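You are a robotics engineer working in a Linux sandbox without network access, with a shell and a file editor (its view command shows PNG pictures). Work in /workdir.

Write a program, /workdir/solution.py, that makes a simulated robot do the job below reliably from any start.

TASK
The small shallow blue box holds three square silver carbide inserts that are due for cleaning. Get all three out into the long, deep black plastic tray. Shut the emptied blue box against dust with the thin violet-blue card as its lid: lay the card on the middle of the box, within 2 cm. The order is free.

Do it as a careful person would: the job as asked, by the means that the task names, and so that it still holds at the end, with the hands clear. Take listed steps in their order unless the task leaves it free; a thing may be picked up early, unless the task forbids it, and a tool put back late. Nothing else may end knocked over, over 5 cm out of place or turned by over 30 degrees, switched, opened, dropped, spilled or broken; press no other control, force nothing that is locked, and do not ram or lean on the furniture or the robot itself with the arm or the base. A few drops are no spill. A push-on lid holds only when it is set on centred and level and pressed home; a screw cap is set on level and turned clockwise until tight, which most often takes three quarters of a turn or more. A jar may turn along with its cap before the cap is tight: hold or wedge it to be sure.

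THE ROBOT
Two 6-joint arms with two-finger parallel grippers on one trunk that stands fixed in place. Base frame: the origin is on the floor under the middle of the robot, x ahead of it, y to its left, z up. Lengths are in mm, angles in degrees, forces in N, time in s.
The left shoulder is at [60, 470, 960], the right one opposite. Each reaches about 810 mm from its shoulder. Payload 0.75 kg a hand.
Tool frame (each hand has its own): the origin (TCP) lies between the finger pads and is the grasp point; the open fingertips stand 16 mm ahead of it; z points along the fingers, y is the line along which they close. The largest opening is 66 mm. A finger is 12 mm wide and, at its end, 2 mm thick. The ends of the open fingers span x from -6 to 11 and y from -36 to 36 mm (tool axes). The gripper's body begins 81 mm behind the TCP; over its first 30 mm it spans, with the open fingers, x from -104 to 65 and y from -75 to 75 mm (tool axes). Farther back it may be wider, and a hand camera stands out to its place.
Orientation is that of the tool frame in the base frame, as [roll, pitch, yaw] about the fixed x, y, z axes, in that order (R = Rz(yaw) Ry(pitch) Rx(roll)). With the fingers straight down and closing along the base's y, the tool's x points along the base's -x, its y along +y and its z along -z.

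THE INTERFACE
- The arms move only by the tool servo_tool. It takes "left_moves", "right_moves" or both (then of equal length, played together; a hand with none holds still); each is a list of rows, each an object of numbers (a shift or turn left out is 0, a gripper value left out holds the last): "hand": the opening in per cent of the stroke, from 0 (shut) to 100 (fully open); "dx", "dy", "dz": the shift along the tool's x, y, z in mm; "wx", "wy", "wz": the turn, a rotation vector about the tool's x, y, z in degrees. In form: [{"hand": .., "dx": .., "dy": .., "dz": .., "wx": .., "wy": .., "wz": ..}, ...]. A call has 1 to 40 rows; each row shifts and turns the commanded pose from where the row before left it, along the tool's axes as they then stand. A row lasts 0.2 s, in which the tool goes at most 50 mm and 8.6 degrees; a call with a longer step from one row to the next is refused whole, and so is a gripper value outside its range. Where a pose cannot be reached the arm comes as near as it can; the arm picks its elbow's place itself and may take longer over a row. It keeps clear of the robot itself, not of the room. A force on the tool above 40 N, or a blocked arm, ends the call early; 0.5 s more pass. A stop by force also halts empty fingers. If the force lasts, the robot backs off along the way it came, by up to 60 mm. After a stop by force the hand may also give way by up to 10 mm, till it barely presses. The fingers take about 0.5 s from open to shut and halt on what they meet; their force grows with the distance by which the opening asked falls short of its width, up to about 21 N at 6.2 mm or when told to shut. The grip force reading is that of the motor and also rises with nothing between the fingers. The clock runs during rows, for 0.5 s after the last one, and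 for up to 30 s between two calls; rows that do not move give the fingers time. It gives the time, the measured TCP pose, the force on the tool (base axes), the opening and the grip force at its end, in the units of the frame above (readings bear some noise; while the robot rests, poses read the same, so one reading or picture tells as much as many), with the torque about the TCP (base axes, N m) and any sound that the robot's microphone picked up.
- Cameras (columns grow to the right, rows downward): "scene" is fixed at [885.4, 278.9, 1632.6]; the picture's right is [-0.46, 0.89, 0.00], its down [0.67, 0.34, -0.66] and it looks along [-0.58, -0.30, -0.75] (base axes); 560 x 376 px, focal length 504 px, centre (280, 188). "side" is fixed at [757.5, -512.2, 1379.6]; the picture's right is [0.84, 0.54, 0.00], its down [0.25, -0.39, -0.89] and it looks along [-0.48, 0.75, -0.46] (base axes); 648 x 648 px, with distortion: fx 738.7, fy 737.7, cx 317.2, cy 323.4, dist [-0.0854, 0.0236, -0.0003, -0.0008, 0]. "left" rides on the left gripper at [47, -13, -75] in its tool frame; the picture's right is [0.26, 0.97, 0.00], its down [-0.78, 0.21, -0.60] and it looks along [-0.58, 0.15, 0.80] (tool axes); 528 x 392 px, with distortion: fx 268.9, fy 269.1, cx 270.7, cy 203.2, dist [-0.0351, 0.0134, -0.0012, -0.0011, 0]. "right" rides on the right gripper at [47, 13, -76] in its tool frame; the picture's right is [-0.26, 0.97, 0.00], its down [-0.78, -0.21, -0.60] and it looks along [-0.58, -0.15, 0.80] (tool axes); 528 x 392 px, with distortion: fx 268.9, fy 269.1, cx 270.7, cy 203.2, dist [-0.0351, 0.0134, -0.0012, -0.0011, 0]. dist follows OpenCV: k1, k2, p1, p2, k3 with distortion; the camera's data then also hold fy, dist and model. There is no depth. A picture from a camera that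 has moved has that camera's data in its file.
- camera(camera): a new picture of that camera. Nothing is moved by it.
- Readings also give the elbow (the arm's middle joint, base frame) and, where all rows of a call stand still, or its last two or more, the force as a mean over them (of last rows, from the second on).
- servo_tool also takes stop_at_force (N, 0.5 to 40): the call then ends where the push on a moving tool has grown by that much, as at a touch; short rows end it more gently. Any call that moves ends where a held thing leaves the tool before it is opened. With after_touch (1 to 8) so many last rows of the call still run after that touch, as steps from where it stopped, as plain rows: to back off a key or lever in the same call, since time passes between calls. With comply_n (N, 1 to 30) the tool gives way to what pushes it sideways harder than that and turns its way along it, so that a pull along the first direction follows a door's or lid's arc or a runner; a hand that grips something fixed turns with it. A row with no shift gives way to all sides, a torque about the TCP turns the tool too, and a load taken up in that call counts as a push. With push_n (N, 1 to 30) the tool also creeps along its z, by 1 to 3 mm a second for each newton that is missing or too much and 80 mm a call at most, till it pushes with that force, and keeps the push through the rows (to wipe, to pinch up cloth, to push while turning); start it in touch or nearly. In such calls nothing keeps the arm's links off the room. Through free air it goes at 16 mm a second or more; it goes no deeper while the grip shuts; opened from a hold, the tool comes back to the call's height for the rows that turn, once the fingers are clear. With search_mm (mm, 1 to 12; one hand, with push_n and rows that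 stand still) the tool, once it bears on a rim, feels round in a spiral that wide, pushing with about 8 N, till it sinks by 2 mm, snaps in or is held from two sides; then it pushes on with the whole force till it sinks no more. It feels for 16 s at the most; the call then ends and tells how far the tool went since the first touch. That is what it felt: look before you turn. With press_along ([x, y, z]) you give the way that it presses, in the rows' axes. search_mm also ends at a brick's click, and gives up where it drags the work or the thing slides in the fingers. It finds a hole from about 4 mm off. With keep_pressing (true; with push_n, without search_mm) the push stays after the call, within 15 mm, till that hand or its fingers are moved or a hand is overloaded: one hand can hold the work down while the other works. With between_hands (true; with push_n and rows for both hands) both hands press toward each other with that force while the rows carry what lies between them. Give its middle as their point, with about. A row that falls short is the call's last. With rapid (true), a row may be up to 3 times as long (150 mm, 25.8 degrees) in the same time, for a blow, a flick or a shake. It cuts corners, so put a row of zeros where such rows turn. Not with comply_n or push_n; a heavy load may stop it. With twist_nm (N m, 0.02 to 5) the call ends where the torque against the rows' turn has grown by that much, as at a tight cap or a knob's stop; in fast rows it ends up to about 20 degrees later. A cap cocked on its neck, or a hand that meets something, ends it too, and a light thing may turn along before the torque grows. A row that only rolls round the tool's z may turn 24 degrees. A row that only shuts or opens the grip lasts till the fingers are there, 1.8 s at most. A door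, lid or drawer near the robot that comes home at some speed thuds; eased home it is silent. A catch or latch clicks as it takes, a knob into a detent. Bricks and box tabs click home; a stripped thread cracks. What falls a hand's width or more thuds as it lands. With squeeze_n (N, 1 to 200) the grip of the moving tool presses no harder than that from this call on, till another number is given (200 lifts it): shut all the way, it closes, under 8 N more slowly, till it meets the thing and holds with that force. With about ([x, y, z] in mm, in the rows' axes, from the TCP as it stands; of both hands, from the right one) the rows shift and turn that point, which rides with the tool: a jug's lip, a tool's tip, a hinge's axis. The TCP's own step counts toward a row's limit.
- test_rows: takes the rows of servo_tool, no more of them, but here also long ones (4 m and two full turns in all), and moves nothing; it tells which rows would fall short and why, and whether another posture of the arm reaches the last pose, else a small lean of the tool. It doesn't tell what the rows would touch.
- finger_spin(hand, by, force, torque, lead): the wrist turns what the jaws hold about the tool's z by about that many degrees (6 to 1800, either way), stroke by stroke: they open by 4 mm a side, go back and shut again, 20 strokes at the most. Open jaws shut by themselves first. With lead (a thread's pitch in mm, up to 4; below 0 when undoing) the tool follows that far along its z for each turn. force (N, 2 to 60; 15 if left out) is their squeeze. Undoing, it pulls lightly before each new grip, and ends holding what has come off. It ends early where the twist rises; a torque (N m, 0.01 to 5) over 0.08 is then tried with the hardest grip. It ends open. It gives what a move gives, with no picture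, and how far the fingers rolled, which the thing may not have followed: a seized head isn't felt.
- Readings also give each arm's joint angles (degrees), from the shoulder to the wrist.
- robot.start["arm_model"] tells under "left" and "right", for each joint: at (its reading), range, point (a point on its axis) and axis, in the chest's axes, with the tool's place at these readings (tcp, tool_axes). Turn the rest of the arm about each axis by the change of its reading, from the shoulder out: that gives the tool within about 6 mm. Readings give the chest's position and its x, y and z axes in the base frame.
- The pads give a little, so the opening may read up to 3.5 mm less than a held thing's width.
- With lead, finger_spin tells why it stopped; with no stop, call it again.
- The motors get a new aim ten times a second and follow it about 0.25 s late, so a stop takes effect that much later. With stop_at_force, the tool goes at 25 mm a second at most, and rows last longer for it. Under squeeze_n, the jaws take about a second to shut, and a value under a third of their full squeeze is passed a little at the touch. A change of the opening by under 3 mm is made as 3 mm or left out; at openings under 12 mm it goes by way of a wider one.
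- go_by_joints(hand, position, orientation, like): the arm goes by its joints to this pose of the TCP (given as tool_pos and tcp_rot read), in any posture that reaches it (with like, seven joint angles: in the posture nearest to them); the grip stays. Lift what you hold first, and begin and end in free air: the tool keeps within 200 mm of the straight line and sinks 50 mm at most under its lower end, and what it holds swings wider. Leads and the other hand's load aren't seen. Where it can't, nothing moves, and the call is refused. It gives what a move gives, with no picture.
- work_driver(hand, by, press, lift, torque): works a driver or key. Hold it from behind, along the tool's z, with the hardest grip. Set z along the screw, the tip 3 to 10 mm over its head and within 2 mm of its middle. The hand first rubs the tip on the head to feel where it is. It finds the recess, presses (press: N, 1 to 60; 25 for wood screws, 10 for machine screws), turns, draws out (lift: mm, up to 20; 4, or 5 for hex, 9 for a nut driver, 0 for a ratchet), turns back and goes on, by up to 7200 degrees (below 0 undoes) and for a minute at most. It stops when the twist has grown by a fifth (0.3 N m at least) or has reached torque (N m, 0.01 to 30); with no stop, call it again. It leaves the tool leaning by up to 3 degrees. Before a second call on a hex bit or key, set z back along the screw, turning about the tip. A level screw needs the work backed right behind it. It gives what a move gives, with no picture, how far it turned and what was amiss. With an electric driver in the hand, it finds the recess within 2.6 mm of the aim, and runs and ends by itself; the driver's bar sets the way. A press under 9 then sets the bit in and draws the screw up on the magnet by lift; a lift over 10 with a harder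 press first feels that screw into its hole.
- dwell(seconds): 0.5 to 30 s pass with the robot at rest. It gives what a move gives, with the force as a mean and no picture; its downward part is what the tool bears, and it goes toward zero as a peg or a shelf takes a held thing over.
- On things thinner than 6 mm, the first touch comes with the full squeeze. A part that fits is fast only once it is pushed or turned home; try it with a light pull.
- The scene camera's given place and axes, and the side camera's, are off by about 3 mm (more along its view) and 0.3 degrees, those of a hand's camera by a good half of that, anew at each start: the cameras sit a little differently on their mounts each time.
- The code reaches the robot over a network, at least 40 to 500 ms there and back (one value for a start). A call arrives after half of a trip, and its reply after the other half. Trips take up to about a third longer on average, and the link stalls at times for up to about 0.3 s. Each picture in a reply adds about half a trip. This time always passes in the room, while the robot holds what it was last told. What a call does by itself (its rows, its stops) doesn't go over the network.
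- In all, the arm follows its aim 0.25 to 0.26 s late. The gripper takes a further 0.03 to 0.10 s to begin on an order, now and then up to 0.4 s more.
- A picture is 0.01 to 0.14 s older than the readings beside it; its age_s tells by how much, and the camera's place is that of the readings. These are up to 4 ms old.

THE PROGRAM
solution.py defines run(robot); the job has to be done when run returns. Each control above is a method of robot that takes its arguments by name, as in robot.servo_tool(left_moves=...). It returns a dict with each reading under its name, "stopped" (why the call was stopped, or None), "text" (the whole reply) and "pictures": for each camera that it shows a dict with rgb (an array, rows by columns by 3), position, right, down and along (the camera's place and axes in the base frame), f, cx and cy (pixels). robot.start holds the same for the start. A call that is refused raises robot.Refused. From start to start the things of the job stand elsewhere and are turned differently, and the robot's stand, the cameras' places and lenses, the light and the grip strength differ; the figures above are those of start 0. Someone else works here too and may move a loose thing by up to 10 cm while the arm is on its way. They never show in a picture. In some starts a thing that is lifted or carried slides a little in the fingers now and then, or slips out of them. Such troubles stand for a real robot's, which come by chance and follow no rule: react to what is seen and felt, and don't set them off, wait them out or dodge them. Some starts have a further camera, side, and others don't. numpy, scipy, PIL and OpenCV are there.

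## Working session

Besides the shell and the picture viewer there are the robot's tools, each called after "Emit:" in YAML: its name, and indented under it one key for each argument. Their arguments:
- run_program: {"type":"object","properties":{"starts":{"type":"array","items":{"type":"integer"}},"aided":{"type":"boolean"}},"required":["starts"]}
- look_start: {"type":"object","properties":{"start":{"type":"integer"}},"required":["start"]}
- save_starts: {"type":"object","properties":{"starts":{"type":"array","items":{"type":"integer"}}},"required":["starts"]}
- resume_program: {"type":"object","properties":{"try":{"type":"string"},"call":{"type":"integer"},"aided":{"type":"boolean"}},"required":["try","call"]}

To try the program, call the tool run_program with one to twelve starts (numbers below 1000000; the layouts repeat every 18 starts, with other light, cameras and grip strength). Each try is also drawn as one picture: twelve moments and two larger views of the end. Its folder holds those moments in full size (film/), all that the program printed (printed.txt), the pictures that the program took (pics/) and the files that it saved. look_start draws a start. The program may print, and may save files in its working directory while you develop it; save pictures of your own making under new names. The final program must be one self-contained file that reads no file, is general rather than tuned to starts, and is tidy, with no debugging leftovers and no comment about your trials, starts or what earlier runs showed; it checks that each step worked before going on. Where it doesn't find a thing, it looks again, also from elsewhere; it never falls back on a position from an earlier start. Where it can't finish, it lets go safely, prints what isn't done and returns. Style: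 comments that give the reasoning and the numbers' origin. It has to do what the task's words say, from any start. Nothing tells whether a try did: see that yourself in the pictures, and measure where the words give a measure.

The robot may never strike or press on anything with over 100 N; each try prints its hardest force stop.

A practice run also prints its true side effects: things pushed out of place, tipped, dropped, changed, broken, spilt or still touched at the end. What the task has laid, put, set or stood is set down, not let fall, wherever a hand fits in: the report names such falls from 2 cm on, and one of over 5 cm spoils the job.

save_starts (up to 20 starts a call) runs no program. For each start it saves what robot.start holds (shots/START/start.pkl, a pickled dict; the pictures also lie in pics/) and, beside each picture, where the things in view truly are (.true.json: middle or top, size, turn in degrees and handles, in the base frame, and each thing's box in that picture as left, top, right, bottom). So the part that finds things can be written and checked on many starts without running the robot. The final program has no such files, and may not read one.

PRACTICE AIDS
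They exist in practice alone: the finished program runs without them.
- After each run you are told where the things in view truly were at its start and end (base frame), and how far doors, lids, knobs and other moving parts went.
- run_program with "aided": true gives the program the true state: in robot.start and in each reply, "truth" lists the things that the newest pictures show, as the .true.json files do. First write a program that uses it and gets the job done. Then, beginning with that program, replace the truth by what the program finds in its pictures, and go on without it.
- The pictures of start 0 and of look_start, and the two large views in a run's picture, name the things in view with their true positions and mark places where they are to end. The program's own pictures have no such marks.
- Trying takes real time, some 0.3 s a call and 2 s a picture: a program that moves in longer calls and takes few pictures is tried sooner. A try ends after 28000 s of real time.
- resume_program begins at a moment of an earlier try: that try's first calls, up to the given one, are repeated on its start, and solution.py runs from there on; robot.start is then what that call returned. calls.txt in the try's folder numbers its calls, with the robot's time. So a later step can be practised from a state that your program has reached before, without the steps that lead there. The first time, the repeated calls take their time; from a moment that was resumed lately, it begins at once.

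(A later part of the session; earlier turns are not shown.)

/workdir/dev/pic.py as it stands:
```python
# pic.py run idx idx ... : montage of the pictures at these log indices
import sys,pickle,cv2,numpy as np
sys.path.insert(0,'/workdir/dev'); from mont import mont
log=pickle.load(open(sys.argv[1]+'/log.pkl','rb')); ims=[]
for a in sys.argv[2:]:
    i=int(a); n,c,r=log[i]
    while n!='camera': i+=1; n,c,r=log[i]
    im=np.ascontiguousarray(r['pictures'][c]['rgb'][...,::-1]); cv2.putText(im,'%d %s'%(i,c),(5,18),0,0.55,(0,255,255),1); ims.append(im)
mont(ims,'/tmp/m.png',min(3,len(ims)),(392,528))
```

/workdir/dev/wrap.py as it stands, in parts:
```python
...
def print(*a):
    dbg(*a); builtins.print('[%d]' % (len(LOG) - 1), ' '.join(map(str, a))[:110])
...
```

```bash
cd /workdir && cat src/d_arm.py src/c_finger.py
```

```text
# ---------------------------------------------------------------- the arms

class Pose:
    """The place of TIP, the heading of the tool's x, and a level rotation vector that tilts the hand."""

    def __init__(self, tip, yaw, tilt=(0, 0, 0)):
        self.tip, self.yaw, self.tilt = np.array(tip, float), float(yaw), np.array(tilt, float)
        self.axes = turn(self.tilt) @ np.column_stack([heading(yaw), heading(yaw - 90), -UP])

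    @classmethod
    def of(cls, tip, axes):
        axis = np.cross(-UP, axes[:, 2])
        tilt = unit(axis) * np.degrees(np.arccos(np.clip(-axes[2, 2], -1, 1)))
        x = turn(-tilt) @ axes[:, 0]
        return cls(tip, np.degrees(np.arctan2(x[1], x[0])), tilt)

    def shifted(self, by):
        return Pose(self.tip + by, self.yaw, self.tilt)

    def at_height(self, z):
        return self.shifted(UP * (z - self.tip[2]))

    def backed(self, height):
        """The pose drawn back along the fingers till the tip is this much higher."""
        return self.shifted(self.axes[:, 2] * height / self.axes[2, 2])

    def approach(self, height):
        """A pose this high on the way down to this one. The fingers taper, so the way along them has
        the most room; only the last 10 mm, where the floor is felt for, are straight down."""
        return self.shifted(min(height, 10) * UP).backed(max(height - 10, 0))

    def toward(self, other, share, swing):
        """The pose this share of the way to another, with a turn by `swing` in all."""
        return Pose(self.tip + share * (other.tip - self.tip), self.yaw + share * swing,
                    self.tilt + share * (other.tilt - self.tilt))

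    def distance(self, other):
        return np.linalg.norm((self.tip - other.tip)[:2])

    def to_base(self, points):
        return self.tip + points @ self.axes.T


class Chain:
    """Kinematics of one arm's six turning joints, from the robot's own arm model."""

    def __init__(self, start, side):
        model = start["arm_model"][side]
        chest, frame = np.array(start["chest position"]), np.array(start["chest axes"])
        self.used = [i for i, (low, high) in enumerate(model["range"]) if high > low]
        self.rest = np.array(model["at"])[self.used]
        self.range = np.array(model["range"])[self.used]
        self.points = np.array(model["point"])[self.used] @ frame + chest
        self.hinges = np.array(model["axis"])[self.used] @ frame
        self.tcp = np.array(model["tcp"]) @ frame + chest
        self.axes = Rotation.from_matrix((np.array(model["tool_axes"]) @ frame).T).as_matrix()
        shoulder, elbow, wrist = self.points[[1, 2, 4]]
        self.shoulder, self.hand_length = shoulder, np.linalg.norm(self.tcp - wrist)
        self.stretch = np.linalg.norm(elbow - shoulder) + np.linalg.norm(wrist - elbow)

    def forward(self, joints):
        """The TCP's place and axes, and each joint's point and axis."""
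        rotation, shift, points, hinges = np.eye(3), np.zeros(3), [], []
        for point, hinge, angle in zip(self.points, self.hinges, joints - self.rest):
            points.append(rotation @ point + shift)
            hinges.append(rotation @ hinge)
            step = turn(hinge * angle)
            shift, rotation = shift + rotation @ (point - step @ point), rotation @ step
        return rotation @ self.tcp + shift, rotation @ self.axes, np.array(points), np.array(hinges)

    def inverse(self, tcp, axes, near):
        """Joint angles for a pose, found by damped Newton steps from a posture near it."""
        joints = np.array(near, float)
        for _ in range(50):
            place, rotation, points, hinges = self.forward(joints)
            error = np.r_[tcp - place, turn_of(axes @ rotation.T)]
            if np.abs(error).max() < 0.005:
                break
            slope = np.vstack([np.radians(np.cross(hinges, place - points)).T, hinges.T])
            step = np.linalg.solve(slope.T @ slope + 1e-3 * np.eye(6), slope.T @ error)
            joints += step * min(1.0, 15 / max(np.abs(step).max(), 1e-9))
        return joints


class Arm:
    """One arm, steered in joint space so that each joint's friction can be made up for."""

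    # Friction holds a joint short of its aim. These are the leads that it needs going down and going
    # up, measured with slow sweeps; each free move improves them, within 0.6 degrees.
    LEADS = np.array([(-0.12, -1.9, -0.35, -0.05, -0.25, -0.25), (0.15, 0.4, 0.25, 0.15, 0.25, 0.15)])
    # Errors that shift the fingertips by under 0.4 mm aren't worth a new aim.
    SMALL = np.array([0.04, 0.08, 0.06, 0.12, 0.1, 0.3])
    SHOULDER = np.eye(6)[1]
    # The straighter the elbow, the more of the joints' friction shows as force; under 40 degrees that
    # alone can pass the 40 N that stop a move. This much spare reach keeps it bent by 45.
    EASY = 30.0

    def __init__(self, robot, side):
        self.robot, self.side = robot, side
        self.sign = 1 if side == "left" else -1
        self.chain = Chain(robot.start, side)
        self.lead = self.LEADS.copy()
        self.skew = np.eye(3)       # turns the read orientation into the true one
        self.levelled = False
        self.mounts = []            # (weight, place, axes) of the camera in the tool frame
        self.covered = None         # the pixels that the fingers covered in its last picture
        self.read(robot.start)
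        self.aim = self.joints.copy()

    def read(self, reply):
        self.angles = reply[self.side + "_joint angles"]
        self.tcp = np.array(reply[self.side + "_tool_pos"], float)
        self.axes = Rotation.from_euler("xyz", reply[self.side + "_tcp_rot"], degrees=True).as_matrix()
        self.opening = reply[self.side + "_opening"]
        self.joints = self.chain.inverse(self.tcp, self.axes, np.array(self.angles)[self.chain.used])

    def pose(self):
        axes = self.skew @ self.axes
        return Pose.of(self.tcp + axes @ TIP, axes)

    # -- what the arm can reach

    def bearing(self, point):
        return np.degrees(np.arctan2(*(point - self.chain.shoulder)[1::-1]))

    def twist(self, pose):
        """About the angle that the last joint needs: 0 with the tool's x toward the shoulder."""
        return wrap(pose.yaw - 180 - self.bearing(pose.tip), 360)

    def swing(self, start, goal):
        """The turn from one pose to another by way of the last joint's middle, which keeps it off its stops."""
        return self.twist(goal) - self.twist(start) + self.bearing(goal.tip) - self.bearing(start.tip)

    def spare(self, pose):
        """How much farther the wrist could go with the elbow still bent by 26 degrees."""
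        wrist = pose.tip - pose.axes @ TIP - self.chain.hand_length * self.skew.T @ pose.axes[:, 2]
        return self.chain.stretch * np.cos(np.radians(13)) - np.linalg.norm(wrist - self.chain.shoulder)

    def joints_for(self, pose, near):
        return self.chain.inverse(pose.tip - pose.axes @ TIP, self.skew.T @ pose.axes, near)

    def reaches(self, pose):
        if self.spare(pose) < 0:
            return False
        # Start from a half-bent arm that points at the pose.
        joints = self.joints_for(pose, np.array([-self.bearing(pose.tip), 35, 65, 0, 80, self.twist(pose)]))
        return np.all((joints > self.chain.range[:, 0] + 4) & (joints < self.chain.range[:, 1] - 4))

    def leaned(self, pose, spare):
        """The pose, with the fingers pointing outward as much as is needed to reach it with this much to spare."""
        outward = heading(self.bearing(pose.tip) - 90)
        for extra in range(50):
            tried = Pose(pose.tip, pose.yaw, pose.tilt + extra * outward)
            if self.spare(tried) >= spare:
                return tried
        raise Trouble("the %s arm can't reach (%.0f, %.0f, %.0f)" % (self.side, *pose.tip))

    def vantage(self, point, height):
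        """A pose from which the camera sees a point, and 60 mm round it, just ahead of the fingertips.

        The camera goes on the side away from the shoulder, where leaning the hand for more reach
        turns its view down onto the work. 20 degrees are kept from the last joint's stop.
        """
        bearing = self.bearing(point)
        yaw = -self.sign * max(90, 20 - self.sign * bearing)
        for lean in range(0, 45, 3):
            pose = Pose(point + 22 * heading(yaw), yaw, lean * heading(bearing - 90)).backed(height)
            if self.spare(pose) > self.EASY:
                break
        return pose

    # -- moving

    def send(self, aims, rest, opening=None, **options):
        """Play joint aims as rows of servo_tool, then stand still for `rest` rows."""
        rows = []
        tcp, axes = self.chain.forward(self.aim)[:2]
        for aim in aims:
            next_tcp, next_axes = self.chain.forward(aim)[:2]
            rotation = turn_of(axes.T @ next_axes)
            # A change of lead can make a step longer than a row may be (50 mm, 8.6 degrees).
            parts = int(max(np.linalg.norm(next_tcp - tcp) / 48, np.linalg.norm(rotation) / 8.4)) + 1
            for part in range(parts):
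                shift = (axes @ turn(rotation * part / parts)).T @ (next_tcp - tcp) / parts
                rows.append(dict(zip(("dx", "dy", "dz", "wx", "wy", "wz"), map(float, np.r_[shift, rotation / parts]))))
            tcp, axes, self.aim = next_tcp, next_axes, aim
        rows += [{"dx": 0.0} for _ in range(rest)]
        if opening is not None:
            rows[0]["hand"] = float(np.clip(100 * opening / STROKE, 0, 100))
        for first in range(0, len(rows), 40):
            try:
                reply = self.robot.servo_tool(**{self.side + "_moves": rows[first:first + 40]}, **options)
                self.read(reply)
                reason = reply["stopped"]
            except self.robot.Refused as refusal:
                reason = str(refusal)
            if reason:
                self.rebase()
                raise Trouble("a move didn't finish: " + reason)

    def rebase(self):
        """Rows count from the commanded pose, which a stop leaves unknown: command one outright."""
        tcp, axes = self.tcp + 5 * UP, self.axes
        try:
            reply = self.robot.go_by_joints(hand=self.side, position=tcp.tolist(), like=list(self.angles),
                                            orientation=Rotation.from_matrix(axes).as_euler("xyz", degrees=True).tolist())
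        except self.robot.Refused:
            self.aim = self.joints.copy()
            return
        self.read(reply)
        self.aim = self.joints.copy() if reply["stopped"] else self.chain.inverse(tcp, axes, self.joints)

    def drive(self, pose, speed, opening=None, press=0.0):
        """One straight move at `speed` mm/s; to press on something, it is aimed that much lower all the way."""
        start, pose = self.pose().shifted(-press * UP), pose.shifted(-press * UP)
        swing = self.swing(start, pose)
        count = 1 + int(max(np.linalg.norm(pose.tip - start.tip) / (0.2 * speed),
                            (abs(swing) + np.linalg.norm(pose.tilt - start.tilt)) / 7))
        spare = np.clip(min(self.spare(start), self.spare(pose)) - 1, 0, self.EASY)
        wanted, aim, aims = self.joints, self.aim, []
        expected, way = self.joints.copy(), np.zeros(6, int)
        for share in np.arange(1, count + 1) / count:
            wanted = self.joints_for(self.leaned(start.toward(pose, share, swing), spare), wanted)
            moves = np.abs(wanted - expected) > self.SMALL
            way[moves] = np.sign(wanted - expected)[moves]
            expected[moves] = wanted[moves]
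            aim = np.where(moves, wanted + np.where(way > 0, self.lead[1], self.lead[0]), aim)
            aims.append(aim)
        self.send(aims, 2, opening)
        # Friction explains no lag of 2 degrees beyond the leads: then the robot has changed its commanded pose.
        if np.any(np.abs(self.aim - self.joints - self.LEADS.mean(0)) > 2 + np.ptp(self.LEADS, axis=0) / 2):
            dbg('   DESYNC', self.aim - self.joints)  # DEV
            self.rebase()
        elif not press:
            for joint in np.flatnonzero(way):
                self.lead[int(way[joint] > 0), joint] += 0.5 * (expected[joint] - self.joints[joint])
            self.lead = np.clip(self.lead, self.LEADS - 0.6, self.LEADS + 0.6)

    def go(self, pose, within=5.0, speed=150.0, opening=None):
        """Move through free air till the readings put the tip this near the pose (twice that in height)."""
        for _ in range(5):
            self.drive(pose, speed, opening)
            error = self.pose().tip - pose.tip
            if np.linalg.norm(error * [1, 1, 0.5]) < within:
                break
            # Friction leaves the tip a few millimetres high at most.
            if error[2] > within + 12:
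                raise Trouble("the hand has come down on something")

    def grip(self, opening, **options):
        self.send([], 4, opening, **options)

    def ease(self):
        """Take the load off the tip after a touch; friction keeps the shoulder where it is."""
        self.send([self.aim + min(self.joints[1] + 0.3 - self.aim[1], 0) * self.SHOULDER], 2)

    def lower(self, floor, depth):
        """Let the tip down from just above `floor` till it bears lightly, or is `depth` below that.

        The force reading is mostly friction, so the touch is told from the tip's staying behind.
        Only the shoulder turns: the other joints stay put, and with them the tip's place. Going
        down it mostly lags under 0.6 degrees, so 0.9 without the tip sinking is a touch of a few
        newtons. Stretched out it can stick for 1 degree: a touch well above the floor must bear more.
        """
        level, shoulder = self.pose().tip[2], self.joints[1]
        per_mm = np.degrees(1 / np.linalg.norm((self.tcp - self.chain.shoulder)[:2]))
        # Where no touch is wanted (a depth below 0), the first step stops short and the others are finer.
        stride = 2.0 if depth > 0 else 0.8
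        step = shoulder + 0.2 + per_mm * max(level - floor + 3 * min(depth, 0), 0) - self.aim[1]
        for _ in range(25):
            self.send([self.aim + step * self.SHOULDER], 2)
            step, z = stride * per_mm, self.pose().tip[2]
            dbg('      lower z-floor %.1f' % (z - floor), self.pose().tip[:2], 'lag %.2f %.2f' % (self.aim[1] - shoulder, self.aim[1] - self.joints[1]))  # DEV
            if z < floor - depth:
                break
            if z < level - 0.7:
                level, shoulder = z, self.joints[1]
            elif self.aim[1] - shoulder > (0.9 if z < floor + 2.5 else 1.7):
                return True
        return False

    # -- the hand camera

    def look(self, empty=True):
        """A picture from the hand camera, placed by the calibrated mount and the known skew."""
        view = View(self.robot.camera(camera=self.side)["pictures"][self.side])
        view.position, view.axes = self.axes.T @ (view.position - self.tcp), self.axes.T @ view.axes
        if empty and self.opening > 18:
            share = calibrate(view, self.opening)
            if share > 0.5:
                # A wide opening measures the camera's distance best.
                self.mounts.append(((share * self.opening) ** 2, view.position, view.axes))
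        if self.mounts:
            weights, places, axes = zip(*self.mounts)
            view.position = np.average(places, 0, weights)
            view.axes = Rotation.from_matrix(axes).mean(weights).as_matrix()
        for side in (-1, 1):
            finger = on_finger(FINGER, self.opening, side)
            view.hide(np.vstack(finger[:2]), 1)
            view.hide(np.vstack([*finger[1:], on_finger(SLIDE, self.opening, side)]), 2)
        self.covered = view.hidden.copy()
        axes = self.skew @ self.axes
        view.position, view.axes = self.tcp + axes @ view.position, axes @ view.axes
        return view

    def level_by(self, view, thing):
        """Fit a thing in this arm's view, and take from a good fit the hand's true tilt.

        The readings are up to 6 degrees off at first; later that changes by about a degree with the posture.
        """
        spread = 0.7 if self.levelled else 4.0
        fitted, correction = refine(view, thing, self.tcp, height=8.0, tilt=spread)
        dbg('    fit', fitted, '%.2f/%.2f' % (thing.score, fitted.score), turn_of(correction @ self.skew))  # DEV
        if fitted.score < GOOD_FIT or np.linalg.norm(turn_of(correction)) > 3 + 2 * spread:
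            return Thing(thing.kind, thing.foot, thing.yaw)
        self.skew, self.levelled = correction @ self.skew, True
        view.position, view.axes = self.tcp + correction @ (view.position - self.tcp), correction @ view.axes
        return fitted

    def hide_in(self, view):
        """Mark this arm, as a row of 80 mm cubes and the gripper's hull, as covering part of a fixed camera's picture."""
        points = self.chain.forward(self.joints)[2]
        cube = 40 * np.array(np.meshgrid(*[(-1, 1)] * 3)).reshape(3, -1).T
        for a, b in zip(points[[0, 2, 4]], points[[2, 4, 5]]):
            for centre in np.linspace(a, b, 10):
                view.hide(centre + cube, 1)
        view.hide(self.pose().to_base(np.vstack([finger_points(self.opening), BODY, BODY - 40 * UP])), 3)


# ---------------------------------------------------------------- the gripper

# Three edges of a fingertip that the hand camera sees against the work, triangulated from its
# pictures at several openings. Tool frame, with y counted outward from half the opening.
TIP_EDGES = np.array([[[7.8, 0.0, 16.0], [-2.0, 0.0, 16.0]],
                      [[-2.0, 0.0, 16.0], [-12.8, 3.0, -14.0]],
                      [[13.8, 15.2, -14.0], [7.8, 2.05, 16.0]]])
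# The finger's corners at its tip, its knee and its root, in the same frame.
FINGER = np.array([[[7.8, 0, 16], [-2, 0, 16], [-2, 2, 16], [7.8, 2, 16]],
                   [[17, 4, -28], [-18, 4, -28], [-18, 21, -28], [17, 21, -28]],
                   [[27, 4, -52], [-27, 4, -52], [-27, 27, -52], [27, 27, -52]]], float)
# The finger's slide and the rail behind it, which fill the lower corners of the hand camera's pictures.
SLIDE = np.array([[22, 45, -45], [-90, 20, -60], [-90, 120, -60], [0, 120, -45]], float)

# The middle between the two fingertips' ends: the point by which the hand is steered.
TIP = np.array([2.9, 0.0, 16.0])
TIP_HALF_WIDTH = 4.9
STROKE = 66.0
# The gripper's rail, its middle, the camera and the housing opposite, within the given envelope
# (x from -104 to 65, y within 75): x from, x to, half width, z of the underside.
BODY_PARTS = ((-25, 25, 75, -78), (-30, 30, 50, -78), (40, 65, 25, -70), (-104, -30, 22, -81))
# Points round these parts, at their undersides and 15 and 30 mm farther back.
BODY = np.vstack([np.linspace(a, b, 2 + int(np.abs(np.subtract(a, b)).max() / 6)) + (z - back) * UP - TIP
                  for (low, high, half, z), back in product(BODY_PARTS, (0, 15, 30))
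                  for a, b in pairwise([(low, half, 0), (high, half, 0), (high, -half, 0), (low, -half, 0), (low, half, 0)])])


def on_finger(points, opening, side):
    """Tool-frame places of finger points, for the finger on the tool's +y (side 1) or -y (side -1)."""
    return (points + [0, opening / 2, 0]) * [1, side, 1]


@cache
def finger_points(opening):
    """Points on the fingers' surface, from TIP along the tool's axes, close enough to check clearances."""
    rings = [FINGER[0] + share * (FINGER[1] - FINGER[0]) for share in (0, 0.05, 0.15, 0.27, 0.4, 0.6, 0.8)]
    rings += [FINGER[1] + share * (FINGER[2] - FINGER[1]) for share in (0, 0.25, 0.5, 0.75, 1)]
    rings += [FINGER[2] - [0, 0, back] for back in (8, 16)]
    rings = np.array(rings)
    finger = np.vstack([rings, (rings + np.roll(rings, 1, axis=1)) / 2]).reshape(-1, 3)
    return np.vstack([on_finger(finger, opening, -1), on_finger(finger, opening, 1)]) - TIP


def tip_edge_points(opening):
    """Points along the tip edges of both fingers, each with a second one a little farther along."""
    shares = np.linspace(0.12, 0.88, 10)[:, None]
    points, ahead = [], []
    for side in (-1, 1):
        for a, b in on_finger(TIP_EDGES, opening, side):
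            points.append(a + shares * (b - a))
            ahead.append(points[-1] + 0.01 * side * (b - a))
    return np.vstack(points), np.vstack(ahead)


def calibrate(view, opening):
    """Shift and turn a view, given in the tool frame, till the fingertips lie on their edges.

    Returns the share of edge points that fit, on the finger where it is lower.
    """
    image = -view.smooth.max(2)
    points, ahead = tip_edge_points(opening)
    normals = -edge_normals(view, points, ahead)
    # The mount is known to about 2 mm, which is 6 px: first find the best shift within 15 px.
    shifts = level_grid(np.zeros(3), 15, 1).reshape(-1, 1, 3)[..., :2]
    pixels = view.project(points) + shifts
    fall = sample(image, pixels - 2 * normals) - sample(image, pixels + 2 * normals)
    shift = shifts[np.clip(fall, -50, 50).sum(1).argmax()]
    moved = lambda x, p: (p - view.position - x[:3]) @ turn(x[3:]) + view.position
    x = np.zeros(6)
    for reach in (6, 3, 2):
        edges, height = find_edges(image, view.project(moved(x, points)) + shift, normals, reach)
        use, shift = height > 15, 0
        if use.sum() < 20:
            return 0.0
        x, error = fit_edges(lambda v: view.project(moved(v, points[use])), np.zeros(6),
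                             np.array([4, 4, 4, 0.2, 0.2, 0.2]), x, edges[use], normals[use])
    view.position, view.axes = view.position + x[:3], turn(x[3:]) @ view.axes
    use[use] = error < 0.7
    return use.reshape(2, -1).mean(1).min()
```

```bash
cd /workdir && cat src/b_vision.py
```

```text
# ---------------------------------------------------------------- the things

class Kind:
    """Outer measures of a thing, and the convex hull that gives its outline in a picture."""

    def __init__(self, name, length, width, height, corner, sides_show=True):
        self.name, self.length, self.width, self.height, self.corner = name, length, width, height, corner
        top = rounded_outline(length, width, corner, height)
        self.hull = np.vstack([top - sides_show * height * UP, top])
        self.rim = np.linspace(top, np.roll(top, 1, axis=0), 12).reshape(-1, 3)
        self.period = 90 if length == width else 180


# Measures of the things, with corner radii read off close-up pictures.
BOX = Kind("box", 85.0, 60.0, 16.0, 4.0)
TRAY = Kind("tray", 250.0, 108.0, 69.0, 16.0)
CARD = Kind("card", 96.0, 54.0, 4.0, 0.5)
INSERT = Kind("insert", 15.0, 15.0, 2.4, 0.1, sides_show=False)
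WALL = 4.0          # the floors of box and tray are this thick, and their walls no thicker
ROUGH = 20.0        # a fixed camera and a hand's may differ by this much on a thing's place


class Thing:
    """A thing standing level: the middle of its underside and the heading of its length."""

    def __init__(self, kind, foot, yaw, score=0.0):
        self.kind, self.foot, self.yaw, self.score = kind, np.array(foot, float), float(yaw), score

    def to_base(self, points):
        return np.asarray(points, float) @ turn(UP * self.yaw).T + self.foot

    def to_own(self, points):
        return (np.asarray(points, float) - self.foot) @ turn(UP * self.yaw)

    def corners(self):
        return self.to_base(self.kind.hull)

    def outside(self, points):
        """Level distance from the thing's outline; below 0 within it."""
        k = self.kind
        beyond = np.abs(self.to_own(points)[..., :2]) - [k.length / 2 - k.corner, k.width / 2 - k.corner]
        return np.linalg.norm(np.maximum(beyond, 0), axis=-1) + np.minimum(beyond.max(-1), 0) - k.corner

    def distance(self, other):
        return np.linalg.norm((self.foot - other.foot)[:2])

    def agrees_with(self, other):
        return self.distance(other) < ROUGH and abs(wrap(self.yaw - other.yaw, self.kind.period)) < 7

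    def shifted(self, by):
        return Thing(self.kind, self.foot + by, self.yaw, self.score)

    def at_height(self, z):
        return self.shifted(UP * (z - self.foot[2]))

    def turned_like(self, other):
        """The same thing, told by that one of its equal headings which is nearest to the other's."""
        return Thing(self.kind, self.foot, other.yaw + wrap(self.yaw - other.yaw, self.kind.period), self.score)

    def __repr__(self):
        return "%s at (%.1f, %.1f, %.1f), turned %.1f" % (self.kind.name, *self.foot, self.yaw)


# ---------------------------------------------------------------- seeing

class View:
    """A picture with its camera. `hidden` marks the pixels where something known stands in the way."""

    def __init__(self, picture):
        self.rgb = np.ascontiguousarray(picture["rgb"], np.uint8)
        self.position = np.array(picture["position"], float)
        axes = np.column_stack([picture["right"], picture["down"], picture["along"]])
        self.axes = Rotation.from_matrix(axes).as_matrix()
        self.focal = np.array([picture["f"], picture.get("fy", picture["f"])], float)
        self.centre = np.array([picture["cx"], picture["cy"]], float)
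        self.dist = np.array(picture.get("dist", np.zeros(5)), float)
        self.smooth = cv2.GaussianBlur(self.rgb.astype(np.float32), (0, 0), 0.7)
        self.hidden = np.zeros(self.rgb.shape[:2], np.uint8)

    def project(self, points):
        local = (np.asarray(points, float) - self.position) @ self.axes
        depth = np.maximum(local[..., 2], 1.0)
        x, y = local[..., 0] / depth, local[..., 1] / depth
        # The lens polynomial holds only within the picture, whose corners lie at r^2 = 1.7 at most.
        r2 = np.minimum(x * x + y * y, 2.0)
        k1, k2, p1, p2, k3 = self.dist
        gain = 1 + r2 * (k1 + r2 * (k2 + r2 * k3))
        xy = np.clip(x * y, -1, 1)
        u = x * gain + 2 * p1 * xy + p2 * (r2 + 2 * np.minimum(x * x, r2))
        v = y * gain + 2 * p2 * xy + p1 * (r2 + 2 * np.minimum(y * y, r2))
        return np.stack([u, v], -1) * self.focal + self.centre

    def in_front(self, points):
        """Corners of the points' convex hull, cut off 10 mm ahead of the camera: nothing behind it has a pixel."""
        depth = (points - self.position) @ self.axes[:, 2] - 10
        ahead = depth > 0
        share = depth[ahead, None] / (depth[ahead, None] - depth[~ahead])
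        cuts = points[ahead, None] + share[..., None] * (points[~ahead] - points[ahead, None])
        return np.vstack([points[ahead], cuts.reshape(-1, 3)])

    def hide(self, points, margin):
        """Mark the convex hull of these points, grown by a margin in pixels, as hidden."""
        pixels = self.project(self.in_front(points))
        if len(pixels):
            hull = cv2.convexHull(pixels.astype(np.int32))
            cv2.fillConvexPoly(self.hidden, hull, 1)
            cv2.polylines(self.hidden, [hull], True, 1, 2 * margin + 1)

    def shows(self, pixels):
        """Which of an array (rows, columns, 2) of pixel places are in the picture and not hidden."""
        return sample((self.hidden == 0).astype(np.float32), pixels) > 0.99

    def evidence(self, kind):
        """For each pixel: 1 has the thing's colour, -1 has not, 0 may be something in front of it."""
        hue, saturation, value = cv2.split(cv2.cvtColor(self.smooth, cv2.COLOR_RGB2HSV))
        # Under the room's lights the box has a hue of 212 to 217 degrees and the card of 236 to 261.
        blue = (hue > 195) & (hue < 226) & (saturation > 0.27) & (value > 35)
        violet = (hue > 228) & (hue < 285) & (saturation > 0.13) & (value > 60)
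        # The tray and the robot mostly have a quarter of the bench's brightness. The tray's floor, lit
        # by the bench, reaches 0.6 of it, as shadows do. Only dark wood has a saturation over 0.55.
        share = value / np.percentile(value, 98)
        dark = (share < 0.62) & ~blue & ~violet
        if kind is TRAY:
            votes = np.where(dark & (saturation * value < 0.5 * value + 3), np.clip((0.55 - share) / 0.15, 0, 1), -1.0)
        else:
            votes = np.where(dark, 0.0, -1.0)
            patches = cv2.morphologyEx((blue if kind is BOX else violet).astype(np.uint8), cv2.MORPH_OPEN, np.ones((3, 3)))
            # Filling each patch's hull counts the inserts as part of the box.
            for contour in cv2.findContours(patches, cv2.RETR_EXTERNAL, cv2.CHAIN_APPROX_SIMPLE)[0]:
                cv2.fillConvexPoly(votes, cv2.convexHull(contour), 1.0)
        return (votes * (self.hidden == 0)).astype(np.float32)

    def contrast(self, kind, ground=None, log=False):
        """A grey picture in which a thing is bright against its ground: the box, the tray or (None) the bench.

        On the log scale, in per cent, a contrast is the same in the hand's shadow and at any exposure.
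        """
        if kind is TRAY:
            # Brightness tells the rim from shadows on the bench, and colour from dark wood beside it.
            value = self.smooth.max(2)
            value = np.where(self.evidence(TRAY) >= 0, value, np.maximum(value, 0.6 * np.percentile(value, 98)))
            return cv2.GaussianBlur(-100 * np.log(value + 10), (0, 0), 0.7)
        if kind is CARD and ground is BOX:
            return 50 * cv2.GaussianBlur(self.evidence(CARD), (0, 0), 0.7)
        on_bench = kind is INSERT and ground is None
        red, _, blue = cv2.split(100 * np.log(self.smooth + 10) if log or on_bench else self.smooth)
        if on_bench:
            # Silver has no colour, unlike the bench and the box that it may lie against.
            return -np.abs(blue - red)
        if ground is TRAY:
            return blue
        return red - blue / 2 if ground is BOX else blue - red


def sample(image, pixels):
    """Values of an image at an array (rows, columns, 2) of pixel places; 0 outside it."""
    return cv2.remap(image, np.clip(pixels, -9000, 9000).astype(np.float32), None, cv2.INTER_LINEAR)


def level_grid(middle, reach, step):
    """Points of a level square grid round a middle; x grows with the column and y with the row."""
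    ticks = step * np.arange(-np.ceil(reach / step), np.ceil(reach / step) + 1)
    x, y = np.meshgrid(ticks, ticks)
    return np.stack([x, y, 0 * x], -1) + middle


def stencils(kind, yaw, step, band, hole=0.0):
    """Weights for the mean over a thing's footprint, and for the mean over a band round it."""
    grid = level_grid(np.zeros(3), np.hypot(kind.length, kind.width) / 2 + band, step)
    distance = Thing(kind, np.zeros(3), yaw).outside(grid)
    inner = np.clip(0.5 - distance / step, 0, 1)
    ring = np.clip(0.5 + (band - distance) / step, 0, 1) - inner
    inner *= np.linalg.norm(grid, axis=-1) >= hole
    return inner / inner.sum(), ring / ring.sum()


def footprint_votes(views, kind, grid, levels=(0, 1)):
    """The pictures' evidence that each grid point lies under a thing.

    That is so only if both the point and the one at the thing's height fall within its outline, so
    the lesser vote of the two levels gives the footprint without any smear from perspective.
    """
    votes = 0
    for view in views:
        evidence = view.evidence(kind)
        votes += np.min([sample(evidence, view.project(grid + UP * level * kind.height)) for level in levels], 0)
    return np.clip(votes, -1, 1)


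def locate(views, guess, reach, swing=90, levels=(0, 1)):
    """The best fit of a thing within `reach` and `swing` degrees of a guess; its score is the share seen."""
    kind = guess.kind
    step = kind.width / 30
    grid = level_grid(guess.foot, reach + 0.75 * kind.length, step)
    allowed = (np.abs(grid - guess.foot).max(-1) <= reach).astype(np.uint8)
    votes = footprint_votes(views, kind, grid, levels)
    # The thing's colour may occur round it, but another colour can't on it: that counts the more.
    inside, around = np.minimum(votes, 2.5 * votes), np.maximum(votes, 0)
    # Where only a part shows, many places fit alike; a slight pull then keeps the guess.
    pull = 0.03 * np.linalg.norm(grid - guess.foot, axis=-1) / reach

    def best_at(yaw):
        inner, ring = stencils(kind, yaw, step, 5 * step)
        scores = cv2.filter2D(inside, -1, inner) - cv2.filter2D(around, -1, ring) - pull
        _, score, _, (column, row) = cv2.minMaxLoc(scores, allowed)
        return Thing(kind, grid[row, column], yaw, score)

    best = lambda yaws: max(map(best_at, yaws), key=lambda thing: thing.score)
    rough = best(guess.yaw + np.arange(-90, 90, 10)).yaw if swing > 10 else guess.yaw
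    return best(rough + np.linspace(-1, 1, 9) * min(swing, 6))


def contradicted(view, thing):
    """The share of a thing's visible footprint, its border left out, where another colour shows."""
    grid = level_grid(thing.foot, 0.6 * thing.kind.length, thing.kind.width / 30)
    votes = footprint_votes([view], thing.kind, grid)[thing.outside(grid) < -0.06 * thing.kind.width]
    return (votes < -0.5).sum() / max((np.abs(votes) > 0.5).sum(), 1)


def find_edges(image, pixels, normals, reach):
    """From each pixel, the steepest fall of the image along its normal: its place and its height."""
    offsets = np.arange(-reach, reach + 0.01, 0.25)
    line = pixels[:, None] + normals[:, None] * offsets[None, :, None]
    fall = sample(image, line - normals[:, None]) - sample(image, line + normals[:, None])
    peak = fall.max(1)
    # The centroid of the peak's upper part places the edge to about a tenth of a pixel.
    weight = np.maximum(fall - 0.6 * peak[:, None], 0) * (np.abs(offsets - offsets[fall.argmax(1), None]) < 2)
    shift = (weight * offsets).sum(1) / np.maximum(weight.sum(1), 1e-6)
    return pixels + normals * shift[:, None], peak


def fit_edges(project, start, spread, guess, edges, normals):
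    """Parameters that bring projected points onto their edges, held to `start` within `spread`."""
    x = guess.copy()
    misfit = lambda values: ((project(values) - edges) * normals).sum(1)
    for _ in range(5):
        error = misfit(x)
        slope = np.column_stack([(misfit(x + d) - error) / 0.01 for d in 0.01 * np.eye(len(x))])
        # Cauchy weights drop false edges. Neighbouring points share their errors, so each is
        # trusted to a pixel only.
        weight = 1 / (1 + (error / max(0.4, 1.5 * np.median(np.abs(error)))) ** 2)
        normal = slope.T @ (slope * weight[:, None]) + np.diag(spread ** -2.0)
        x -= np.linalg.solve(normal, slope.T @ (weight * error) + (x - start) / spread ** 2)
    return x, np.abs(misfit(x))


def edge_normals(view, points, ahead):
    """Normals in the picture of edges that run from each point toward the one ahead of it."""
    along = view.project(ahead) - view.project(points)
    return along[:, ::-1] * [1, -1] / np.maximum(np.linalg.norm(along, axis=1, keepdims=True), 1e-9)


def outline_points(view, corners):
    """Points about 3 px apart along the outline of a convex body, with outward normals in the picture."""
    corners = view.in_front(corners)
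    pixels = view.project(corners)
    ring = cv2.convexHull(pixels.astype(np.float32), returnPoints=False).ravel() if len(pixels) else []
    points, ahead = [np.zeros((0, 3))], [np.zeros((0, 3))]
    for a, b in zip(ring, np.roll(ring, -1)):
        length = np.linalg.norm(pixels[b] - pixels[a])
        if length > 8:
            shares = np.linspace(0, 1, min(int(length / 3), 150) + 2)[1:-1, None]
            points.append(corners[a] + shares * (corners[b] - corners[a]))
            ahead.append(points[-1] + 0.001 * (corners[b] - corners[a]))
    return np.vstack(points), edge_normals(view, np.vstack(points), np.vstack(ahead))


# A fit is believed when this share of the visible outline lies on edges.
GOOD_FIT = 0.6


def refine(view, thing, pivot, place=30.0, height=0.01, tilt=0.01, reaches=(10, 6, 3, 2), ground=None):
    """Fit a thing's outline to its edges in one picture, held to the guess within the given spreads.

    The thing stands level, so any tilt that the fit needs is an error in the hand's read
    orientation. Returns the thing, whose score is the share of its visible outline that was found,
    and the turn about the pivot that puts the view right.
    """
    image = view.contrast(thing.kind, ground)
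    start = np.r_[thing.foot, thing.yaw, 0, 0]
    spread = np.array([place, place, height, place / 2, tilt, tilt])

    def as_seen(x, own):
        return (Thing(thing.kind, x[:3], x[3]).to_base(own) - pivot) @ turn([x[4], x[5], 0]) + pivot

    x = start.copy()
    for reach in reaches:
        points, normals = outline_points(view, as_seen(x, thing.kind.hull))
        if len(points) < 12:
            break
        own = Thing(thing.kind, x[:3], x[3]).to_own((points - pivot) @ turn([x[4], x[5], 0]).T + pivot)
        edges, fall = find_edges(image, view.project(points), normals, reach)
        visible = view.shows(edges[:, None] + normals[:, None] * [[-3], [3]]).all(1)
        use = visible & (fall > 8)
        if use.sum() < 12:
            break
        x, error = fit_edges(lambda v: view.project(as_seen(v, own[use])), start, spread, x, edges[use], normals[use])
    else:
        # Inserts show whole; of the larger things a part will do.
        least = 0.8 if thing.kind is INSERT else 0.1 if thing.kind is TRAY else 0.35
        share = (error < reaches[-1] / 2).sum() / max(visible.sum(), least * len(points))
        return Thing(thing.kind, x[:3], x[3], share), turn([x[4], x[5], 0])
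    return Thing(thing.kind, thing.foot, thing.yaw), np.eye(3)


def fit_insert(view, guess, ground):
    """An insert's place from the edges of its upper face; the guess, with no score, where these don't fit.

    Its sides are bevelled, so upside down it shows a face of 13 mm. The fit takes that for a greater
    distance, and is then brought back along the line of sight.
    """
    fitted, _ = refine(view, guess, view.position, height=40.0, reaches=(5, 3, 2), ground=ground)
    eye = view.position - INSERT.height * UP
    scale = (guess.foot[2] - eye[2]) / (fitted.foot[2] - eye[2])
    insert = Thing(INSERT, eye + scale * (fitted.foot - eye), fitted.yaw, fitted.score)
    dbg('        scale %.2f' % scale)  # DEV
    if fitted.score > GOOD_FIT and 0.75 < scale < 1.15 and insert.distance(guess) < 4:
        return insert
    return Thing(INSERT, guess.foot, guess.yaw)


# An insert stands out by about 70 % in the box or the tray and 25 % on the bench; over a third of that must show.
LEAST_CONTRAST = {BOX: 25, TRAY: 25, None: 9}


def find_inserts(view, ground, middle, reach):
    """The inserts within reach of a middle, on the floor of the box or the tray or (ground None) on the bench.

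    Those with no score stand out like an insert, but their outline doesn't fit: they may lie aslant, or be something else.
    """
    kind = ground and ground.kind
    step = 0.75
    grid = level_grid(middle, reach + INSERT.length, step)
    pixels = view.project(grid + UP * INSERT.height)
    seen = view.shows(pixels)
    if ground:
        seen &= ground.outside(grid) < -WALL / 2
    allowed = seen & (np.abs(grid - middle).max(-1) <= reach)
    if not allowed.any():
        return []
    image = sample(view.contrast(INSERT, kind, log=True), pixels)
    blank = np.median(image[seen])
    image[~seen] = blank
    # The stencils leave out the countersunk hole, 9 mm across, through which the ground shows.
    weights = {yaw: np.subtract(*stencils(INSERT, yaw, step, 2.0, 4.5)) for yaw in range(0, 90, 10)}

    def best_at(yaw):
        _, score, _, (column, row) = cv2.minMaxLoc(cv2.filter2D(image, -1, weights[yaw]), allowed.astype(np.uint8))
        return Thing(INSERT, grid[row, column], yaw, score)

    found = []
    for _ in range(12):
        best = max(map(best_at, weights), key=lambda thing: thing.score)
        if best.score < LEAST_CONTRAST[kind]:
            break
        # Inserts may touch: blanking this one lets its neighbour stand out.
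        image[best.outside(grid) < 0.5] = blank
        allowed &= best.outside(grid) > 4
        found.append(fit_insert(view, best, kind))
        dbg('      cand', best, round(best.score), '->', found[-1].foot, round(found[-1].yaw), round(found[-1].score, 2))  # DEV
    return found


def sure(inserts):
    return [insert for insert in inserts if insert.score > GOOD_FIT]


def same_insert(found, expected, within):
    """Of the inserts found, the one that is this near to an expected one; None if there is none."""
    near = [insert for insert in found if insert.distance(expected) < within]
    return min(sure(near) or near, key=expected.distance).turned_like(expected) if near else None


def fit_tray(view, guess, pivot):
    """The tray's rim in a view from above it, near a guess.

    Shadows and dark things beside the rim make false edges, and a single fit may settle on them.
    Only the true place fits on both sides at once, so the best of several starts is taken; of
    nearly equal ones, the nearest to the guess.
    """
    rough = locate([view], guess, 30, 6)
    starts = [Thing(TRAY, near.to_base([0, side, 0]), guess.yaw + swing)
              for near, side, swing in product((guess, rough), (0, 5, -5), (0, 3, -3))]
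    # From so near, the hand's own errors of height and tilt show, and the fit must allow for them.
    fits = [refine(view, start, pivot, place=5.0, height=4.0, tilt=0.7, reaches=(12, 7, 4, 3))[0] for start in starts]
    return max(fits, key=lambda fit: fit.score - 0.008 * fit.distance(guess)).at_height(guess.foot[2])
```

```bash
cd /workdir && python3 dev/pic.py runs/025_start23 10 28 34 52 56 63 76 87 109
```

```text
(no output)
```

View /tmp/m.png

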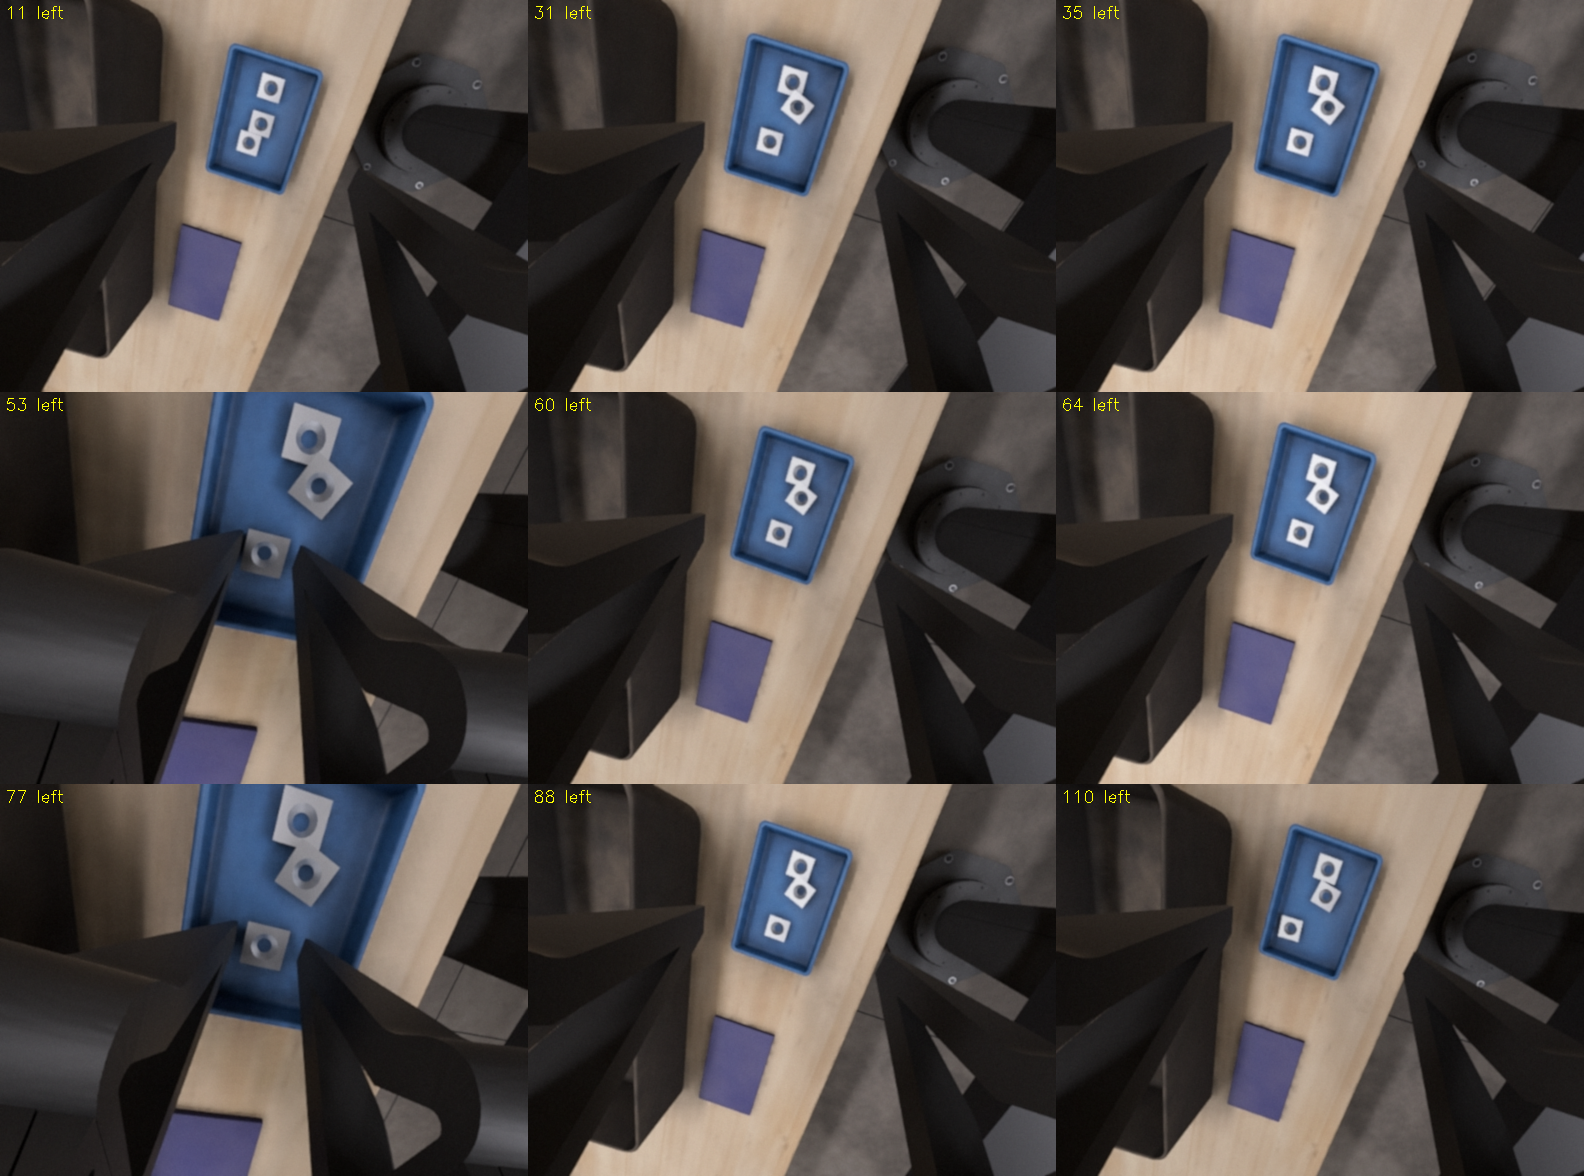

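```bash
cd /workdir && python3 - <<'E'
import pickle,numpy as np
log=pickle.load(open('runs/025_start23/log.pkl','rb'))
def show(a,b):
    for i in range(a,b):
        n,c,r=log[i]
        if n=='servo_tool':
            rows=c.get('left_moves'); opts={k:v for k,v in c.items() if 'moves' not in k}
            print(i,len(rows),rows[0].get('hand'),opts,'pos',np.round(r['left_tool_pos'],1),'op',r['left_opening'],'gf',r['left_grip_force'],'F',r['left_ft_force'],r['stopped'])
        else: print(i,n)
show(18,27);print();show(47,57);print();show(73,81);print(); show(95,102); print(); show(119,128); print(); show(146,153); print(); show(182,190)
E
sed -n 1,200p runs/025_start23/dbg.txt | grep -n -E "^\[(3[5-9]|4[0-9]|5[0-5])\]" | cut -c1-170
```

```text
18 servo
19 servo
20 servo
21 servo
22 servo
23 camera
24 servo
25 servo
26 servo

47 servo
48 servo
49 servo
50 servo
51 servo
52 servo
53 camera
54 servo
55 servo
56 servo

73 servo
74 servo
75 servo
76 servo
77 camera
78 servo
79 servo
80 servo

95 camera
96 servo
97 servo
98 servo
99 camera
100 servo
101 servo

119 servo
120 servo
121 servo
122 servo
123 camera
124 servo
125 servo
126 servo
127 servo

146 servo
147 servo
148 servo
149 camera
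150 servo
151 servo
152 servo

182 servo
183 servo
184 servo
185 servo
186 camera
187 servo
188 servo
189 servo
50:[35]     fit box at (440.0, 28.7, 880.7), turned -90.7 0.94/1.00 [1.1 0.1 0. ]
51:[35]         scale 1.05
52:[35]       cand insert at (446.0, 44.4, 884.7), turned 0.0 47 -> [445.7  44.2 884.7] -1 1.0
53:[35]         scale 1.04
54:[35]       cand insert at (433.3, 18.2, 884.7), turned 70.0 44 -> [433.4  17.9 884.7] 67 0.94
55:[35]         scale 1.04
56:[35]       cand insert at (440.0, 3.9, 884.7), turned 10.0 48 -> [440.2   4.5 884.7] -1 0.88
57:[35] take insert at (445.7, 44.2, 884.7), turned -0.5 hold(op 20 turn 270 lean 15 roll 0 shift [2.1 0. ] up 0 cost 1.6 short 0.0 None)
58:[42]     fit box at (440.4, 28.6, 880.8), turned -90.5 0.70/1.00 [1.1 0.1 0. ]
59:[42]         scale 1.03
60:[42]       cand insert at (446.0, 44.2, 884.8), turned 0.0 49 -> [445.7  44.  884.8] 0 1.0
61:[42]         scale 1.05
62:[42]       cand insert at (433.3, 17.2, 884.8), turned 70.0 42 -> [433.1  17.3 884.8] 67 0.88
63:[42]   hover 30 err [ 0.7  1.2 -3.1]
64:[46]     fit box at (440.7, 28.4, 880.7), turned -90.5 0.64/1.00 [ 1.   0.2 -0. ]
65:[46]         scale 1.05
66:[46]       cand insert at (433.3, 17.5, 884.7), turned 70.0 44 -> [433.3  17.2 884.7] 67 0.85
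67:[46]         scale 1.03
68:[46]       cand insert at (446.0, 43.8, 884.7), turned 0.0 43 -> [446.   43.9 884.7] -1 1.0
69:[46]   hover 7 err [-0.6 -0.3 -2. ]
70:[47]       lower z-floor 1.1 [445.1  41.7] lag 0.70 0.08
71:[48]       lower z-floor 1.1 [445.3  41.6] lag 0.28 0.29
72:[49]       lower z-floor 1.0 [445.8  41.2] lag 0.48 0.37
73:[50]       lower z-floor 1.0 [445.9  41.2] lag 0.68 0.54
74:[51]       lower z-floor 0.9 [446.1  41. ] lag 0.88 0.73
75:[52]       lower z-floor 1.2 [447.1  39.9] lag 1.08 0.58
76:[53]     fit box at (442.9, 26.1, 880.9), turned -90.5 0.61/1.00 [ 1.   0.2 -0. ]
77:[53]         scale 1.03
78:[53]       cand insert at (448.2, 41.6, 884.9), turned 0.0 45 -> [448.2  41.6 884.9] -1 0.93
79:[53]         scale 1.06
80:[53]       cand insert at (435.4, 15.4, 884.9), turned 70.0 44 -> [435.4  15.  884.9] 67 0.82
81:[53]   down: off [-0.4  1.  -1. ] tilt [0.1 0.4 0. ]
82:[55]   grip 2.2
83:[55] Trying again: the insert isn't in the fingers
```

```bash
cd /workdir && cat dev/wrap.py && python3 - <<'E'
import pickle,numpy as np
log=pickle.load(open('runs/025_start23/log.pkl','rb'))
def show(a,b):
    for i in range(a,b):
        n,c,r=log[i]
        if n=='servo':
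            rows=c.get('left_moves'); opts={k:v for k,v in c.items() if 'moves' not in k}
            print(i,len(rows),rows[0].get('hand'),opts,'pos',np.round(r['left_tool_pos'],1),'op',r['left_opening'],'gf',r['left_grip_force'],'F',r['left_ft_force'],r['stopped'])
        else: print(i,n)
show(21,27);print();show(51,57);print();show(75,81);print(); show(97,102); print(); show(121,128); print(); show(147,153); print(); show(184,190)
E
```

```text
# ---- development wrapper
import pickle, traceback
np.set_printoptions(suppress=True, linewidth=200, precision=1)
LOG = []
class Spy:
    def __init__(self, robot):
        self._r = robot; self.start = robot.start; self.Refused = robot.Refused; LOG.append(('start', None, robot.start))
    def __getattr__(self, name):
        f = getattr(self._r, name)
        def call(**k):
            r = f(**k)
            LOG.append(('servo', (k.get('left_moves') or k.get('right_moves'), k), r) if name == 'servo_tool' else (name, k.get('camera'), r))
            if r.get('stopped'): dbg('   STOPPED', len(LOG) - 1, r['stopped'])
            snd = [l for l in r['text'].split('\n') if 'sound' in l or 'heard' in l]
            if snd: print('   SOUND', len(LOG) - 1, snd)
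            return r
        return call
import builtins
DBG = []
def dbg(*a): DBG.append('[%d] ' % (len(LOG) - 1) + ' '.join(map(str, a)))
def print(*a):
    dbg(*a); builtins.print('[%d]' % (len(LOG) - 1), ' '.join(map(str, a))[:110])
_run = run
def run(robot):
    try:
        _run(Spy(robot))
    finally:
        open('dbg.txt', 'w').write('\n'.join(DBG) + '\n')
        pickle.dump(LOG, open('log.pkl', 'wb'))Traceback (most recent call last):
  File "<stdin>", line 10, in <module>
  File "<stdin>", line 7, in show
AttributeError: 'tuple' object has no attribute 'get'
```

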